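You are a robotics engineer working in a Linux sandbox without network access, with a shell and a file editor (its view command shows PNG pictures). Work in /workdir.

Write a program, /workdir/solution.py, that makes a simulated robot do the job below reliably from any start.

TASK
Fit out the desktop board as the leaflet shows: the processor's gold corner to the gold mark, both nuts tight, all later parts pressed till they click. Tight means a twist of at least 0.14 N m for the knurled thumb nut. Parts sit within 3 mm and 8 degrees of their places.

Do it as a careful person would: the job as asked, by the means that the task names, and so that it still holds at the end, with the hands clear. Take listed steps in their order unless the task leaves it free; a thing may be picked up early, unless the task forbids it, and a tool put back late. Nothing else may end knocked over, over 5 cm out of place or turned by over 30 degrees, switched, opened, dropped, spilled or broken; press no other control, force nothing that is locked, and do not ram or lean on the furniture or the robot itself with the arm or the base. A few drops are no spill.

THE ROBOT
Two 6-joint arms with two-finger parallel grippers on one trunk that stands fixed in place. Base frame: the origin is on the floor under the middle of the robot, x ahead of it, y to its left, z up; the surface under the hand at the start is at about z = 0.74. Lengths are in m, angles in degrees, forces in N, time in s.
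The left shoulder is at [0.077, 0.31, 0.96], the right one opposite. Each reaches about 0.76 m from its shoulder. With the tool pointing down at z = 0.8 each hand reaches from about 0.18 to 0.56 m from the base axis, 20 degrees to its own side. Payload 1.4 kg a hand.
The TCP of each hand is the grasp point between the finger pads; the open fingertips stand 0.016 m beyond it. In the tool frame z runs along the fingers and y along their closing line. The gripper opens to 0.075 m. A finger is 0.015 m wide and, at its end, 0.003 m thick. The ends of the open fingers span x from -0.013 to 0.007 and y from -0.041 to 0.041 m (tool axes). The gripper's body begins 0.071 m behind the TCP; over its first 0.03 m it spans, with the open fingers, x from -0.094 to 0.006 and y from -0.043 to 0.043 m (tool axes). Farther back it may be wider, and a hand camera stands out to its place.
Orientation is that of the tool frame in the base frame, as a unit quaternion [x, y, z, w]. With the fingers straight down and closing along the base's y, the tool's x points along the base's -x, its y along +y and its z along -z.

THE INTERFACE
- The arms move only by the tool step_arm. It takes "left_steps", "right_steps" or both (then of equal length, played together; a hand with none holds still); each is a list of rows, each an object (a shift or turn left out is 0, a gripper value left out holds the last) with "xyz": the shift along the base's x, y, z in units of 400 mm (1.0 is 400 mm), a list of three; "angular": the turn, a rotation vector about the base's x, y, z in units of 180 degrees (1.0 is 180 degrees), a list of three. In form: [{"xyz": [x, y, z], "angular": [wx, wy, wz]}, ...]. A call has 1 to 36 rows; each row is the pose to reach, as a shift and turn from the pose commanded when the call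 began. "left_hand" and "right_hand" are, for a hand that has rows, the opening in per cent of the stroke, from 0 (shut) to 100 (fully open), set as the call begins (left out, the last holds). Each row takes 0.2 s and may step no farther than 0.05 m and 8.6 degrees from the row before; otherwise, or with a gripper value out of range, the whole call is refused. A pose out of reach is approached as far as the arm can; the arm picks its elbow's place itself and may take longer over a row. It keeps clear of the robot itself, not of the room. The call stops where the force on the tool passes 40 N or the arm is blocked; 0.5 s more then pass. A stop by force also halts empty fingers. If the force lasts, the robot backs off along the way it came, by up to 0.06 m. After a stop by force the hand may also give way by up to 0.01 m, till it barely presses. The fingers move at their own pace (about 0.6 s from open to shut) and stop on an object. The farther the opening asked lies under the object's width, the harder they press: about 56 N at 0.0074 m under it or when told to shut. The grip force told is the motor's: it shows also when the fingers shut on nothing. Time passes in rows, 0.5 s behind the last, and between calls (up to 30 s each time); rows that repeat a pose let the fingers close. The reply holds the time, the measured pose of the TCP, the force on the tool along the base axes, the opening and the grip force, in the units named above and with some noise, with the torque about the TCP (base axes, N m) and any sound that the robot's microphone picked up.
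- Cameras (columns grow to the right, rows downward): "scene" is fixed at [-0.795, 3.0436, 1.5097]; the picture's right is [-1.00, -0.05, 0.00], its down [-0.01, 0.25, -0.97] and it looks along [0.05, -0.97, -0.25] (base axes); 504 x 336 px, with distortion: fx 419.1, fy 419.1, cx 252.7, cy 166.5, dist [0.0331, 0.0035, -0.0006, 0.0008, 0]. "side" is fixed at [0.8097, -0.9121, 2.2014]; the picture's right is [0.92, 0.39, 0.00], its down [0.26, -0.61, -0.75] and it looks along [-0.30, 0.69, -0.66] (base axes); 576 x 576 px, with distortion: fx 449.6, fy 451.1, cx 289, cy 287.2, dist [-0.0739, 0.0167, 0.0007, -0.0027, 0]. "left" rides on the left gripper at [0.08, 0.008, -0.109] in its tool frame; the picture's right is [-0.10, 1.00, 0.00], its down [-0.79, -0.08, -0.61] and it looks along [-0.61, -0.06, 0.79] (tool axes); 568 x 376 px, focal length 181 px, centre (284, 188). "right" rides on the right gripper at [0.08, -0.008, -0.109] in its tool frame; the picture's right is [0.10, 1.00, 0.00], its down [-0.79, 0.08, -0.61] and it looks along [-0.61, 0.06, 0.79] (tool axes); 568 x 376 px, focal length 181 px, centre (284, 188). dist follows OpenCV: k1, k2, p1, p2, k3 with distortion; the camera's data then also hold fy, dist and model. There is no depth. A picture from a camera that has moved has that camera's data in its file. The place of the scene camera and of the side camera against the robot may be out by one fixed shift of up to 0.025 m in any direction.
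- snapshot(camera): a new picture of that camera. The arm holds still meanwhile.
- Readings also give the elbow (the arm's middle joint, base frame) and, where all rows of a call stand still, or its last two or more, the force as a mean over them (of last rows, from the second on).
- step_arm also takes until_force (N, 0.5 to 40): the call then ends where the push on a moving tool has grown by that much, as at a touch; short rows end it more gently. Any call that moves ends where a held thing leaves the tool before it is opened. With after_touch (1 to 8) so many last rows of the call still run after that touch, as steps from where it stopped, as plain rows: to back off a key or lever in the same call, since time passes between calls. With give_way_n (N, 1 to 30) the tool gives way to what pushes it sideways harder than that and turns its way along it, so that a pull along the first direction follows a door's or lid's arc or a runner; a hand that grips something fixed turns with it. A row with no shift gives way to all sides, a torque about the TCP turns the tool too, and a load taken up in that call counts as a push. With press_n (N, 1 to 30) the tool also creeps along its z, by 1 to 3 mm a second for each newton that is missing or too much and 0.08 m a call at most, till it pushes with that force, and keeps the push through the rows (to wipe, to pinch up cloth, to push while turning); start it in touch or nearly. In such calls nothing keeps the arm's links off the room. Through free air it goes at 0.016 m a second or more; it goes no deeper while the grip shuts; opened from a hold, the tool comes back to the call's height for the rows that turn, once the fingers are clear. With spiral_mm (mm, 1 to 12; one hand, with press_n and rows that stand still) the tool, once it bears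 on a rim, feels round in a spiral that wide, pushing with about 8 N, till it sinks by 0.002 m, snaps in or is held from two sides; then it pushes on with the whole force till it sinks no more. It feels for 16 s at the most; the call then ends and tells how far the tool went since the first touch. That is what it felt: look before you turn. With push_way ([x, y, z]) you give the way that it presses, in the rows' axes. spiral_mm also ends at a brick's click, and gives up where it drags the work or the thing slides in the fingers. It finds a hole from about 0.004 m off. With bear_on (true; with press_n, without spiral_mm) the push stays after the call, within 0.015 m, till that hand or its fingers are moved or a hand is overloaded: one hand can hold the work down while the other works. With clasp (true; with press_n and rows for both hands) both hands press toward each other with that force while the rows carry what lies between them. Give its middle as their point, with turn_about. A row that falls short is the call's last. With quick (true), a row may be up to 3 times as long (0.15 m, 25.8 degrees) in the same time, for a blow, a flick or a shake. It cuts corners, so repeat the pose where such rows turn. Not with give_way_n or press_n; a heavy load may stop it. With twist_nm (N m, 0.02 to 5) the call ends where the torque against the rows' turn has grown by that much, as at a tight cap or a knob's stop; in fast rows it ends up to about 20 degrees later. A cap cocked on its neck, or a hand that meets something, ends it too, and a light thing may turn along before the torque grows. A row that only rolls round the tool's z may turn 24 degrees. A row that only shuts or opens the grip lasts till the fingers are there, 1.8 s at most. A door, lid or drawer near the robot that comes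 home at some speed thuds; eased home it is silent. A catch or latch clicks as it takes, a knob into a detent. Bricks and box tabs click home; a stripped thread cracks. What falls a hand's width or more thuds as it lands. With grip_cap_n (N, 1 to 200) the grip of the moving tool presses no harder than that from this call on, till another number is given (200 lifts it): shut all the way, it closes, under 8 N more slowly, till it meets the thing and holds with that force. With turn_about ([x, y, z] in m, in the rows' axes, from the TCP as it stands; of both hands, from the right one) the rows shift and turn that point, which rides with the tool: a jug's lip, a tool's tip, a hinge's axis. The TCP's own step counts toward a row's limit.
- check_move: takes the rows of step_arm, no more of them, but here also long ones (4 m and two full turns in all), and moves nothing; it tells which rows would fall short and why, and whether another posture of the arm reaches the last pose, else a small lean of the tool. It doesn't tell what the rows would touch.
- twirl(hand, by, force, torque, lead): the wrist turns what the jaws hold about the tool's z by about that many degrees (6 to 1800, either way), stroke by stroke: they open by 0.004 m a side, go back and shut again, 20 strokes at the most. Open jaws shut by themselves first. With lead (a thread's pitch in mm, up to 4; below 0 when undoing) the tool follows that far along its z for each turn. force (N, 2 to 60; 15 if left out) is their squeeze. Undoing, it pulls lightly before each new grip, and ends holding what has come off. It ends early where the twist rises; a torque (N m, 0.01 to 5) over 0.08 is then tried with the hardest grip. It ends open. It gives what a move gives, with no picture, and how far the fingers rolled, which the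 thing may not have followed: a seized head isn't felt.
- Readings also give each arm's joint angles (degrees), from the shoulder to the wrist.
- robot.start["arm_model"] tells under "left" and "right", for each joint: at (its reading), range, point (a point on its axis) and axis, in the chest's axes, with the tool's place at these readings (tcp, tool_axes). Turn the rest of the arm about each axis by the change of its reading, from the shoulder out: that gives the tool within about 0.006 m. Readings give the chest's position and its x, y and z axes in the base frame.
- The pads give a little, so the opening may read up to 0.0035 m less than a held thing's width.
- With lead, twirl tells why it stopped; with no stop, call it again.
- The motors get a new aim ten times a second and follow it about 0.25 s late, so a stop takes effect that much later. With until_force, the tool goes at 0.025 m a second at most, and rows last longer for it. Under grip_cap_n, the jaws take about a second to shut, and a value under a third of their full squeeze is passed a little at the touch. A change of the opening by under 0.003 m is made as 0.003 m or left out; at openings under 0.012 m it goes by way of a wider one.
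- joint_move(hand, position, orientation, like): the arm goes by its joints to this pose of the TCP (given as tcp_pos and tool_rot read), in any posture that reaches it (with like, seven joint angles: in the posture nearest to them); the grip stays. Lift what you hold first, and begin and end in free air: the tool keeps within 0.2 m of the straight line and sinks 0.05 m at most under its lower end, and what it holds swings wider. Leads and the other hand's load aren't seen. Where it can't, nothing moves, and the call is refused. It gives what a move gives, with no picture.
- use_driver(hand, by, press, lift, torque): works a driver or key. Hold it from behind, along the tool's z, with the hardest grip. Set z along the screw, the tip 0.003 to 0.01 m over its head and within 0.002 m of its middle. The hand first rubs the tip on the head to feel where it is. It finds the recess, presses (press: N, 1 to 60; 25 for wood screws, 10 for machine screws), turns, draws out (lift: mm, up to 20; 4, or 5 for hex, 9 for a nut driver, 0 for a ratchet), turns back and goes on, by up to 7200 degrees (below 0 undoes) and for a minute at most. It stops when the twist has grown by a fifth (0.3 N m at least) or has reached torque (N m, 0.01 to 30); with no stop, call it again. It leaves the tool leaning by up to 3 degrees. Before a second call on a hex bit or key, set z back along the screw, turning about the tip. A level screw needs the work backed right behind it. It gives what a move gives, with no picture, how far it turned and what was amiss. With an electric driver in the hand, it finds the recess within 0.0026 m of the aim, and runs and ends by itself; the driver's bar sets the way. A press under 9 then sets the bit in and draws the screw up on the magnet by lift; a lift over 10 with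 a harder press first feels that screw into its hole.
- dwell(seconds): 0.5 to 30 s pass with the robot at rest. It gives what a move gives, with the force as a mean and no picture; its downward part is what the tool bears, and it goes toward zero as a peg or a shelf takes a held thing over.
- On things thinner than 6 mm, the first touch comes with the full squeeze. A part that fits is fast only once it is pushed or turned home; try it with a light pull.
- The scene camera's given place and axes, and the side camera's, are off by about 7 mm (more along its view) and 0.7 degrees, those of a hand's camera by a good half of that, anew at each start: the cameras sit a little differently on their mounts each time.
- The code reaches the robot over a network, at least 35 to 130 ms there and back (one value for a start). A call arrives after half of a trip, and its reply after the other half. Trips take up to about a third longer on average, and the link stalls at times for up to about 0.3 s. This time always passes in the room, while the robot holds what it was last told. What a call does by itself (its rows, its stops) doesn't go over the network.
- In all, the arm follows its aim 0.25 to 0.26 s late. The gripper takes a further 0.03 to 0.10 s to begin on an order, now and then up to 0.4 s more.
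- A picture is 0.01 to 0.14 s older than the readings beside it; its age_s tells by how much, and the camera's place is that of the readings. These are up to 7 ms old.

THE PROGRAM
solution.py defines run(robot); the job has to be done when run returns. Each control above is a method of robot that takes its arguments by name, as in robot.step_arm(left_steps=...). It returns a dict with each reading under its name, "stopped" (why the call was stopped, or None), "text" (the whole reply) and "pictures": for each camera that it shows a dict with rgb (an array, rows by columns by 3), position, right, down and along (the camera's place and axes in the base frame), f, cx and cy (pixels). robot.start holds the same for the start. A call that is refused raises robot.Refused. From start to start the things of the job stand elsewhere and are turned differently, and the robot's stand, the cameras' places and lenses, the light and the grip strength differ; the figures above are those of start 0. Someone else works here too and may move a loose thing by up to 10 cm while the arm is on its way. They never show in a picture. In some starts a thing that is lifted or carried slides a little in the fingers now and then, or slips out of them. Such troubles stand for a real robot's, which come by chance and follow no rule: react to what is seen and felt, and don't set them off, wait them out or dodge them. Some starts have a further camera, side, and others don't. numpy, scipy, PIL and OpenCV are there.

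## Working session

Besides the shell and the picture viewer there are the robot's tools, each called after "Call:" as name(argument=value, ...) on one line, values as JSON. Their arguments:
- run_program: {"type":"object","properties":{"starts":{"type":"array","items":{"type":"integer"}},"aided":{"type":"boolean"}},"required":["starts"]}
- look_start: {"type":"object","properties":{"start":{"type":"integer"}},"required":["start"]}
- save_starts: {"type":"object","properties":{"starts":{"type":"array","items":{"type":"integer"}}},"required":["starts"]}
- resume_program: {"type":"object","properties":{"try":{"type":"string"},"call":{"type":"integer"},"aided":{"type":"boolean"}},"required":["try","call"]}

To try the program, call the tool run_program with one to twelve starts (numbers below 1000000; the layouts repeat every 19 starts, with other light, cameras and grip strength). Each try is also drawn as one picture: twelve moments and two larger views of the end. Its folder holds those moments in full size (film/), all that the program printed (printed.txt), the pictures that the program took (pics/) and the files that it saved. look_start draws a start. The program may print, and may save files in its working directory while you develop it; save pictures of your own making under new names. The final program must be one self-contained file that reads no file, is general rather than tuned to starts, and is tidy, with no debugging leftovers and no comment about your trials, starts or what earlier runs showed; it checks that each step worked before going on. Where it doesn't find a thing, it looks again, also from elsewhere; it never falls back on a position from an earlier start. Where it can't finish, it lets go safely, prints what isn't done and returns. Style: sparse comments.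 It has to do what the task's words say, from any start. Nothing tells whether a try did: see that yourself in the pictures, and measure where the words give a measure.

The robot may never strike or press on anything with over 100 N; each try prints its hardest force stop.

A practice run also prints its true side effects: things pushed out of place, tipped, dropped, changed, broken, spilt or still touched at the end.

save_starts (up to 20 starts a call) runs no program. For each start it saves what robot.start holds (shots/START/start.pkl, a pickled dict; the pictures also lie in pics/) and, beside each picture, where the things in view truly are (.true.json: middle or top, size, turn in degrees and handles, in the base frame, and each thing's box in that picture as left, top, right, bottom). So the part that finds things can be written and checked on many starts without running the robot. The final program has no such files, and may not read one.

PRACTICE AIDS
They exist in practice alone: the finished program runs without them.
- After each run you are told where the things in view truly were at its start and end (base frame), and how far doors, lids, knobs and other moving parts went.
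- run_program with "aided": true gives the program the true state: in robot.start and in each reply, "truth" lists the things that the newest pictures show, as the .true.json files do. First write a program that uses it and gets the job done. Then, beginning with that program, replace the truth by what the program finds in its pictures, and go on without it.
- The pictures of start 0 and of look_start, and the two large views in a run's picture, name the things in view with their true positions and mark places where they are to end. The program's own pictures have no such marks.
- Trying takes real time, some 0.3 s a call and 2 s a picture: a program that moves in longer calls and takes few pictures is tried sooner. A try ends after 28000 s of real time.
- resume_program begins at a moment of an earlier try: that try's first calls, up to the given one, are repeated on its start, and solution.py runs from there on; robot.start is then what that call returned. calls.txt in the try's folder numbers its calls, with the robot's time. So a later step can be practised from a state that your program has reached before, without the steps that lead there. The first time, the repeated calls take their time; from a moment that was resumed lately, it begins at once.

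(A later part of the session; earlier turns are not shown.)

View /workdir/v/a.png

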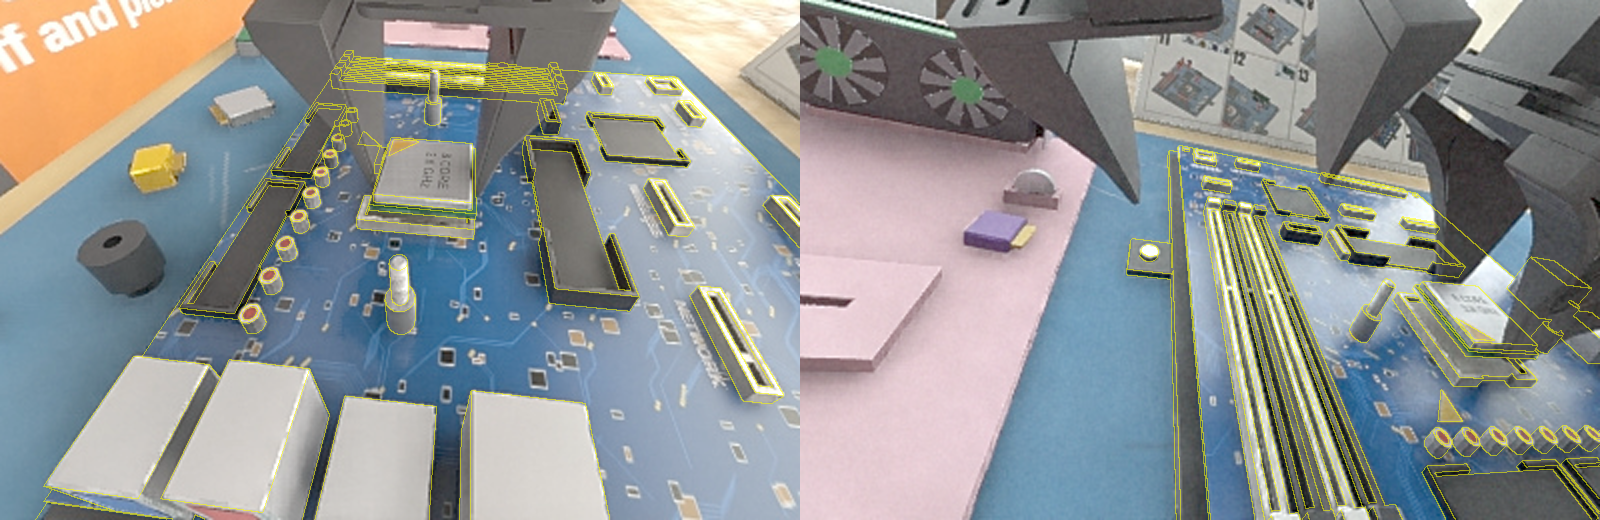

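```bash
cd /workdir && ls && wc -l src/*.py
```

```text
__pycache__
boards.pkl
caldata.pkl
data
dev
kin8.pkl
look.py
mk.sh
n.sh
pics
poses8.pkl
pv.py
runs
sfm.py
sfm8.pkl
shots
show.py
solution.py
src
start0
t46.py
t50.py
t51.py
t52.py
t53.py
t54.py
t55.py
t56.py
t57.py
t58.py
t59.py
t60.py
t61.py
t62.py
tab.py
tools
v
vw.py
x5.py
x6.py
x7.py
x8.py
x9.py
xlib.py
   160 src/a_geom.py
   131 src/b_render.py
   178 src/c_models.py
   157 src/d_track.py
   158 src/e_calib.py
    94 src/f_arm.py
    93 src/g_terrain.py
   208 src/h_find.py
    81 src/i_kinds.py
   174 src/j_scene.py
    87 src/k_grasp.py
   149 src/l_plan.py
   227 src/m_hand.py
   268 src/n_look.py
   145 src/o_pick.py
   167 src/p_seat.py
    72 src/q_job.py
    97 src/z_dev.py
  2646 total
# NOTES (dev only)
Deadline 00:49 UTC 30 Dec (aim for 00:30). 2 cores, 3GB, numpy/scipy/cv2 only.
```

```bash
cd /workdir && cat src/a_geom.py src/f_arm.py src/m_hand.py
```

```text
"""Fits out the desktop board with two arms, guided by the two hand cameras."""
import itertools
import re

import cv2
import numpy as np
from scipy.optimize import linprog
from scipy.spatial.transform import Rotation

MM = 1e-3
DEG = np.pi / 180
SIDE = {'left': 1, 'right': -1}
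OTHER = {'left': 'right', 'right': 'left'}
X, Y, Z = np.eye(3)


# ---------------------------------------------------------------- geometry

def turn(axis, angle):
    """Rotation matrices about a coordinate axis, for one angle or an array of them."""
    c, s = np.cos(angle), np.sin(angle)
    R = np.zeros(np.shape(angle) + (3, 3))
    i, j = (axis + 1) % 3, (axis + 2) % 3
    R[..., axis, axis], R[..., i, i], R[..., j, j], R[..., j, i], R[..., i, j] = 1, c, c, s, -s
    return R


def rx(angle):
    return turn(0, angle)


def ry(angle):
    return turn(1, angle)


def rz(angle):
    return turn(2, angle)


def pose(R=np.eye(3), p=(0, 0, 0)):
    T = np.zeros(np.broadcast_shapes(np.shape(R)[:-2], np.shape(p)[:-1]) + (4, 4))
    T[..., :3, :3], T[..., :3, 3], T[..., 3, 3] = R, p, 1
    return T


def inv(T):
    R = np.swapaxes(T[..., :3, :3], -1, -2)
    return pose(R, -(R @ T[..., :3, 3:])[..., 0])


def apply(T, points):
    return points @ np.swapaxes(T[..., :3, :3], -1, -2) + T[..., None, :3, 3].reshape(
        T.shape[:-2] + (1,) * (np.ndim(points) > 1) + (3,))


def rotvec(R):
    return Rotation.from_matrix(R).as_rotvec()


def rotmat(w):
    return Rotation.from_rotvec(w).as_matrix()


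def moved(T, step):
    """T shifted by step[:3] and turned by step[3:] about its own origin, in the outer axes."""
    return pose(rotmat(step[3:]) @ T[:3, :3], T[:3, 3] + step[:3])


def shifted(T, shift):
    return pose(T[..., :3, :3], T[..., :3, 3] + shift)


def difference(A, B):
    """The step for which moved(B, step) is A."""
    return np.r_[A[:3, 3] - B[:3, 3], rotvec(A[:3, :3] @ B[:3, :3].T)]


def norm(v):
    return np.linalg.norm(v, axis=-1)


def spread(shift, angle):
    """A diagonal pose covariance from standard deviations in mm and degrees."""
    return np.diag(np.r_[np.ones(3) * shift * MM, np.ones(3) * angle * DEG] ** 2)


# ---------------------------------------------------------------- arm kinematics

TOOL = np.array([[0., 0, 1], [0, 1, 0], [-1, 0, 0]])
AXES = (2, 1, 1, 1, 2, 0)
LINKS = np.array([(0.02, 0, 0), (0, 0, 0.264), (0.245, 0, 0.06), (0.074, 0, 0), (0, 0, 0), (0.1663, 0, -0.044)])
LOW = np.array([-140, -88, -60, -88, -88, -118]) * DEG
HIGH = np.array([140, 118, 85, 88, 88, 118]) * DEG
RAKE = ry(-0.95 * DEG)


def shoulder(side):
    return np.array([0.06, 0.3 * SIDE[side], 0.96])


def chain(side, q):
    """Tool pose, joint origins and joint axes, for one set of joint angles or an array of them."""
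    p, R, origins, axes = shoulder(side) + 0 * q[..., :3], RAKE, [], []
    for j in range(6):
        R = R @ turn(AXES[j], q[..., j])
        origins.append(p)
        axes.append(R[..., AXES[j]])
        p = p + R @ LINKS[j]
    return pose(R @ TOOL, p), np.stack(origins, -2), np.stack(axes, -2)


def fk(side, q):
    return chain(side, q)[0]


def told_pose(side, q):
    """The tool's pose as the robot reckons it, which leaves out the rake of the arm's base."""
    T = fk(side, q)
    return pose(RAKE.T @ T[..., :3, :3], shoulder(side) + (T[..., :3, 3] - shoulder(side)) @ RAKE)


def jacobian(side, q, point=None):
    T, origins, axes = chain(side, q)
    return np.vstack([np.cross(axes, (T[:3, 3] if point is None else point) - origins).T, axes.T])


def ik(side, T, error=np.zeros(6)):
    """Joint angles, and how far their readings are from the nearest limit, which is negative out of reach."""
    R = RAKE.T @ T[..., :3, :3] @ TOOL.T
    w = (T[..., :3, 3] - shoulder(side)) @ RAKE - R @ LINKS[5]
    base = np.arctan2(w[..., 1], w[..., 0])
    R = rz(-base) @ R
    pitch = np.arctan2(-R[..., 2, 0], R[..., 0, 0])
    x = np.hypot(w[..., 0], w[..., 1]) - LINKS[0, 0] - LINKS[3, 0] * np.cos(pitch)
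    z = w[..., 2] + LINKS[3, 0] * np.sin(pitch)
    a, b = norm(LINKS[1]), norm(LINKS[2])
    cosine = (x * x + z * z - a * a - b * b) / (2 * a * b)
    bend = np.arccos(np.clip(cosine, -1, 1))
    upper = np.arctan2(x, z) - np.arctan2(b * np.sin(bend), a + b * np.cos(bend))
    straight = np.arctan2(LINKS[2, 0], LINKS[2, 2])
    elbow = bend - straight
    q = np.stack([base, upper, elbow, pitch - upper - elbow, np.arcsin(np.clip(R[..., 1, 0], -1, 1)),
                  np.arctan2(-R[..., 1, 2], R[..., 1, 1])], -1)
    room = np.minimum(q - error - LOW, HIGH + error - q)
    room[..., 2] = np.minimum(np.cos(LOW[2] + error[2] + straight) - cosine, HIGH[2] + error[2] - elbow)
    return q, room.min(-1)


def pointing(yaw=0.0, tilt=0.0, roll=0.0):
    """Tool axes: fingers down, leaned by tilt toward the heading yaw, and rolled."""
    return rz(yaw) @ ry(-tilt) @ np.diag([-1., 1, -1]) @ rz(roll)


def weight_torque(side, q):
    T, origins, axes = chain(side, q)
    centres = np.array([origins[1:3].mean(0), origins[2:4].mean(0), 0.3 * origins[3] + 0.7 * origins[4],
                        apply(T, np.array([-0.044, 0, -0.15])), apply(T, np.array([-0.035, 0, -0.09]))])
    weights = -9.81 * np.array([1.4, 1.0, 0.45, 0.4, 0.65])[:, None] * Z
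    return np.array([axes[j] @ np.cross(centres - origins[j], weights)[max(0, j - 1):].sum(0) for j in range(6)])


# ---------------------------------------------------------------- driving the arms

FRICTION = DEG * np.array([[0.38, 0.485, 0.28, 0.75, 0.64, 0.66], [0, 0.091, 0.131, 0.29, 0, 0]])
SAG = -DEG * np.array([0, 0.016, 0.041, 0.15, 1, 0])
STIFFNESS = np.array([66, 66, 66, 30, 9, 9.])


def friction(side, q):
    """The middle and the half width of the band of aims that leave the joints at rest."""
    load = weight_torque(side, q)
    return SAG * load, FRICTION[0] + FRICTION[1] * abs(load)


def read_pose(reply, side):
    return pose(Rotation.from_quat(reply[side + '_tool_rot']).as_matrix(), reply[side + '_tcp_pos'])


def nominal_mount(side):
    s = SIDE[side]
    axes = [[-0.0976 * s, -0.78687, -0.60936], [0.99523, -0.0769 * s, -0.0601 * s], [0.00043 * s, -0.61231, 0.79062]]
    return pose(Rotation.from_matrix(axes).as_matrix(), (0.08, 0.008 * s, -0.109))


def read_angles(reply, side):
    """The joint readings, sharpened by the finer reading of the tool's position."""
    a, s = np.array(reply[side + '_joint angles']) * DEG, SIDE[side]
    q = np.array([-s * a[0], a[1], a[3] - np.pi / 2, a[4], s * (a[5] - np.pi / 2), -s * a[6]])
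    J = jacobian(side, q)[:3]
    return q + J.T @ np.linalg.solve(J @ J.T + 0.01 * np.eye(3), reply[side + '_tcp_pos'] - told_pose(side, q)[:3, 3])


class Arm:
    """One arm in the terms of its own readings: what it was told, and where it has got to."""

    BACKLASH = 0.15 * DEG

    def __init__(self, robot, side):
        self.robot, self.side = robot, side
        self.q = self.aim = read_angles(robot.start, side)
        self.lag, self.clicks = np.zeros(6), 0
        self.take(robot.start)

    def take(self, reply, path=()):
        """Takes the readings. Which way each gear last turned is reckoned from the aims on the way."""
        q, last = read_angles(reply, self.side), self.q
        sag, band = friction(self.side, q)
        for aim in list(path) + [None]:
            now = q if aim is None else np.clip(last, aim - sag - band, aim - sag + band)
            if aim is None and len(path):
                now = np.where(abs(now - last) < 0.7 * DEG, np.where((now - last) * self.lag < 0, last, now), now)
            self.lag, last = np.clip(self.lag + (now - last) / self.BACKLASH, -1, 1), now
        self.q, self.reply = q, reply
        self.opening, self.force = reply[self.side + '_grip_width'], np.array(reply[self.side + '_ft_force'])

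    def ramp(self, start, goal, pace=1.0):
        """Joint angles from start to goal in steps that one row allows."""
        ends = fk(self.side, np.linspace(start, goal, 9))
        length = norm(np.diff(ends[:, :3, 3], axis=0)).max() / 0.042
        angle = norm(rotvec(ends[1:, :3, :3] @ ends[:-1, :3, :3].transpose(0, 2, 1))).max() / (7.5 * DEG)
        rows = max(1, int(np.ceil(8 * max(length, angle, abs(goal - start).max() / (8 * 9 * DEG)) / pace)))
        return list(np.linspace(start, goal, rows + 1)[1:])

    def play(self, path, opening=None, **options):
        for first in range(0, len(path), 36):
            part = np.array(path[first:first + 36])
            base = told_pose(self.side, self.aim)
            steps = [difference(T, base) for T in told_pose(self.side, part)]
            call = {self.side + '_steps': [{'xyz': list(s[:3] / 0.4), 'angular': list(s[3:] / np.pi)} for s in steps]}
            if opening is not None:
                call[self.side + '_hand'] = float(np.clip(opening / 0.075 * 100, 0, 100))
            reply = self.robot.step_arm(**call, **options)
            self.take(reply, part)
            self.aim = part[-1]
            self.clicks += bool(re.search('heard:.*(click|snap)', reply['text']))
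            self.peak = self.force
            if reply['stopped'] or 'press_n' in options:
                self.stay()
                break
        return reply

    def stay(self):
        """Makes the present pose the commanded one, which is unknown after a stop or a press."""
        position, orientation, like = [self.reply[self.side + key] for key in ('_tcp_pos', '_tool_rot', '_joint angles')]
        self.aim = self.q
        try:
            self.take(self.robot.joint_move(hand=self.side, position=position, orientation=orientation, like=like))
        except self.robot.Refused:
            pass

    def picture(self):
        shot = self.robot.snapshot(camera=self.side)['pictures'][self.side]
        return View(self.side, shot['rgb'], self.q, self.lag, self.opening)



# ---------------------------------------------------------------- moving a hand

class Stuck(Exception):
    """A step can't be finished."""


class Slipped(Exception):
    """A part has left the fingers."""

    def __init__(self, hand):
        super().__init__()
        self.hand = hand


class Hand(Arm):
    """An arm with its gripper, camera and load, in true terms."""

    RUN = DEG * np.array([1.2, 2.5, 2.2, 2.2, 2, 2])
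    SIGNS = np.array(list(itertools.product((1, -1), repeat=6)))
    ROOM = 0.018

    def __init__(self, robot, side, cal):
        super().__init__(robot, side)
        self.cal, self.other, self.part, self.grasp = cal, None, None, None
        self.droop, self.runs, self.cast = np.zeros(6), 0, np.ones(3)
        self.parking = ik(side, pose(pointing(35 * SIDE[side] * DEG), (0.27, 0.45 * SIDE[side], 0.98)))[0]

    @property
    def tool(self):
        return self.cal.tool(self.side, self.q, self.lag)

    def tools(self, path):
        """Roughly the tool's poses along a path of readings."""
        error = self.cal.error(self.side, path[len(path) // 2])
        return shifted(fk(self.side, path + error), self.cal.base(self.side))

    @property
    def load(self):
        """The pose of the held part."""
        return self.tool @ self.grasp.G[0]

    def balls(self, opening=None):
        balls = hand_balls(self.opening if opening is None else opening)
        if self.part is None:
            return balls
        return np.vstack([balls, np.pad(apply(self.grasp.G[0], self.part.kind.hull), ((0, 0), (0, 1)))])

    def room(self, path, terrain, opening=None, berth=0):
        """The distance from things and, less a berth, from the other arm, along a path of readings."""
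        tools, balls, other = self.tools(path), self.balls(opening), self.other
        links = np.pad(link_balls(self.side, path), ((0, 0), (0, 0), (0, 1)), constant_values=LINK_RADIUS)
        own = np.concatenate([np.dstack([apply(tools, balls[::3, :3]), np.tile(balls[::3, 3], (len(path), 1))]), links], 1)
        gaps = np.minimum(np.minimum(*hand_distance(apply(inv(other.tool), own[..., :3]), other.opening)),
                          norm(own[..., None, :3] - link_balls(other.side, other.q)).min(-1) - LINK_RADIUS)
        if other.part is not None:
            gaps = np.minimum(gaps, norm(own[..., None, :3] - apply(other.tool, other.balls()[-60::3, :3])).min(-1))
        trunk = norm(own[..., 3:-4, :2]) - 0.17
        return np.min([terrain.headroom(tools, balls), (gaps - own[..., 3]).min(1) - berth, trunk.min(1)], 0)

    def play(self, path, opening=None, **options):
        reply = super().play(path, opening, **options)
        if self.part is not None and opening is None and (self.opening < 0.0004 or 'left the' in (reply['stopped'] or '')):
            raise Slipped(self)
        return reply

    def drive(self, aims, **options):
        path = [self.aim]
        for aim in np.clip(aims, LOW - 1.5 * DEG, HIGH + 1.5 * DEG):
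            path += self.ramp(path[-1], aim)
        return self.play(path[1:], **options)

    def ahead(self, path):
        """The aims that lead the joints along a path against their friction."""
        sag, band = friction(self.side, path[0])
        pull, aims = np.clip((self.aim - self.q - self.droop - sag) / band, -1, 1), []
        for before, q in zip(path, path[1:]):
            pull = np.where(abs(q - before) < 0.02 * DEG, pull, np.sign(q - before))
            aims.append(self.aim_for(q, pull))
        return aims

    def aim_for(self, q, pull=0):
        sag, band = friction(self.side, q)
        return q + self.droop + sag + pull * band

    def line(self, start, end, step):
        """Readings along the straight way between two poses."""
        change = difference(end, start)
        shares = np.linspace(0, 1, 2 + int(max(norm(change[:3]) / step, norm(change[3:]) / (5 * DEG))))
        poses = np.array([moved(start, change * share) for share in shares])
        path = self.cal.reach(self.side, poses)[0]
        fixes = [self.cal.readings(self.side, poses[k]) - path[k] for k in (0, -1)]
        return path + fixes[0] + np.outer(shares, fixes[1] - fixes[0])

    def glide(self, T, step=0.008, **options):
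        path = self.line(self.tool, T, step)
        path[0] = self.q
        return self.drive(self.ahead(path), **options)

    def way_up(self, q, terrain, opening):
        """Readings from q upward to where the hand is well clear of everything."""
        start = self.tools(q[None])[0]
        for lean in (0, 0.5, 1.5):
            inward = (shoulder(self.side) - start[:3, 3]) * (1, 1, 0)
            path, reach = self.cal.reach(self.side, shifted(start, np.outer(np.arange(12) * 0.015, Z + lean * inward)))
            path += q - path[0]
            clear = terrain.headroom(self.tools(path), self.balls(opening)) > self.ROOM + 0.002
            if clear.any() and (reach[1:clear.argmax() + 1] > 0).all():
                return path[:clear.argmax() + 1]
        return path[:3]

    def route(self, start, goal, terrain, opening):
        """Readings from start to goal that keep clear, by way of others if need be."""
        def free(a, b):
            path = np.linspace(a, b, 3 + int(abs(b - a) @ (0.55, 0.55, 0.4, 0.25, 0.25, 0.15) / 0.02))
            return self.room(path, terrain, opening).min() > needed

        needed = min(self.ROOM, self.room(np.array([start, goal]), terrain, opening).min() - 0.002)
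        if free(start, goal):
            return [start, goal]
        chance = np.random.default_rng(0)
        rise = DEG * np.array([0, -22, 8, 0, 0, 0])
        for size in np.linspace(0.2, 3, 70):
            shake = chance.normal(size=(2, 6)) * DEG * (8, 5, 8, 10, 10, 15) * size
            ends = [start + (goal - start) * share for share in np.sort(chance.uniform(-0.1, 1.1, 2))]
            vias = np.clip(ends + rise * min(size, 1.3) + shake, np.maximum(LOW, -115 * DEG) + 8 * DEG, HIGH - 8 * DEG)
            if self.room(vias, terrain, opening).min() > needed and free(start, vias[0]) and free(vias[1], goal) and free(*vias):
                return [start, *vias, goal]
        raise Stuck('the %s arm finds no free way' % self.side)

    def travel(self, goal, terrain, opening=None):
        """Goes to a pose, or to joint readings, over everything on the way."""
        goal = goal if goal.ndim == 1 else self.cal.readings(self.side, goal)
        widest, self.droop, self.runs = max(self.opening, opening or 0), np.zeros(6), 0
        up, down = self.way_up(self.q, terrain, self.opening), self.way_up(goal, terrain, widest)[::-1]
        across = self.route(up[-1], down[0], terrain, widest)
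        aims = self.ahead([*up, *across[1:], *down[1:]])
        if opening is not None and len(up) > 1:
            self.drive(aims[:len(up) - 1])
            aims = aims[len(up) - 1:]
        if self.drive(aims, opening=opening)['stopped']:
            raise Stuck('the %s arm met something on its way' % self.side)

    def park(self, terrain):
        if abs(self.q - self.parking).max() > 8 * DEG:
            self.travel(self.parking, terrain)

    def run_in(self, T, terrain, way=-Z, length=0.0):
        """Comes to a pose along a way. Each joint takes a run at it, since short moves stick. Tells the readings aimed at."""
        path = self.line(shifted(T, -way * length), T, 0.004)
        moving = abs(path[-1] - path[0]) > 1 * DEG
        path[:, ~moving] = path[-1, ~moving]
        trend = self.cal.readings(self.side, T) - self.cal.readings(self.side, shifted(T, -way * max(length, 0.01)))
        signs = self.SIGNS[((self.SIGNS * trend > 0) | ~(moving | (np.arange(6) == 1) & (way[2] < -0.9))).all(1)]
        runs = signs * np.maximum(self.RUN - abs(path[-1] - path[0]), 0.3 * self.RUN)
        tools = self.tools((path[0] - runs[:, None] * np.array([0.3, 0.6, 1])[:, None]).reshape(-1, 6))
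        room = terrain.clearance(tools, self.balls()).reshape(len(runs), 3)
        back = tools[2::3, :3, 3] - T[:3, 3]
        cost = norm(np.cross(back, way)) + 0.5 * back @ way - 4 * np.minimum(room - (0.002, 0.004, 0.006), 0).sum(1)
        best = np.argmin(cost + (path[0, 2] - runs[:, 2] < LOW[2]))
        path += self.cal.readings(self.side, T, signs[best]) - path[-1]
        start = path[0] - runs[best]
        path = [*np.linspace(start, path[0], 5)[1:], *path[1:][:100 * bool(length)]]
        self.drive(self.ahead([self.q, start - runs[best] * 0.2]) * 2 + [self.aim_for(q, signs[best]) for q in path])
        note('run', self.side, path[-1], self.q, signs[best], self.aim, self.part and self.part.kind.name)
        self.runs += 1
        self.droop = self.droop + np.clip(path[-1] - self.q, -1.5 * DEG, 1.5 * DEG) / min(self.runs + 1, 4)

    def bearing(self, force, point, q):
        """The aim with which the arm, at the readings q, bears on a point with a force."""
        return self.aim_for(q) + jacobian(self.side, q, point)[:3].T @ force / STIFFNESS

    def push(self, force, point, q):
        """Presses down. What goes beyond the joints' lawful lag is left to the robot's own pressing."""
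        lag = abs(self.bearing(-Z, point, q) - self.aim_for(q)).max()
        own = min(force, 10 * DEG / lag)
        self.drive(np.linspace(self.aim, self.bearing(-own * Z, point, q), 4)[1:])
        if own < force:
            self.play([self.aim] * 8, press_n=min(force + 3, 30), push_way=[0, 0, -1])

    def press(self, point, q, clicks):
        """Presses harder and harder till there has been a click."""
        for force in (16, 22, 28):
            if self.clicks == clicks:
                self.push(force, point, q)
                note('push', force, self.peak, self.clicks - clicks)

    def shove(self, force, point, q):
        """A short push, for a force that the joints aren't allowed to keep up."""
        self.push(20, point, q)
        self.drive([self.bearing(-force * Z, point, q)])
        note('shove', force, self.peak)

    def relax(self):
        self.drive(np.linspace(self.aim, self.aim_for(self.q), 4)[1:])

    def sink(self, height, point):
        """Lowers a point with the shoulder alone, which leaves the other joints as they are."""
        shoulder_only = np.eye(6)[1]
        goal = self.q - shoulder_only * height / jacobian(self.side, self.q, point)[2, 1]
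        self.drive([self.aim_for(q, shoulder_only) for q in np.linspace(self.q, goal, 4)[1:]])
        return goal

    def grip(self, opening, **options):
        self.play([self.aim] * 3, opening=opening, **options)

    def look(self):
        view, other = self.picture(), self.other
        view.other = other.tool, other.opening, link_balls(other.side, other.q)
        self.frame(view)
        return view

    def frame(self, view):
        """Places a picture's camera by the present calibration, and masks what it shows of the arms."""
        view.doubt = self.cal.predict(view)
        if view.board is not None:
            view.camera = self.cal.board @ inv(view.board)
            view.tool = view.camera @ inv(self.cal.mount(self.side))
        tool, opening, links = view.other
        view.hand = [(fingers(view.opening), view.tool), (fingers(opening), tool)]
        corners = 0.04 * np.array(list(itertools.product((-1, 1), repeat=3)))
        bodies = bodies_of([(palm(opening), tool), (CAMERA_CASE, tool)]) + [centre + corners for centre in links]
        bodies = [body for body in bodies if apply(inv(view.camera), body)[:, 2].min() > 0]
        view.blocked = outline_mask(view.camera, bodies + bodies_of([(palm(view.opening), view.tool)]), 3)
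        balance(view, self.cast, self.cal.board)
        self.cast = view.gain
```

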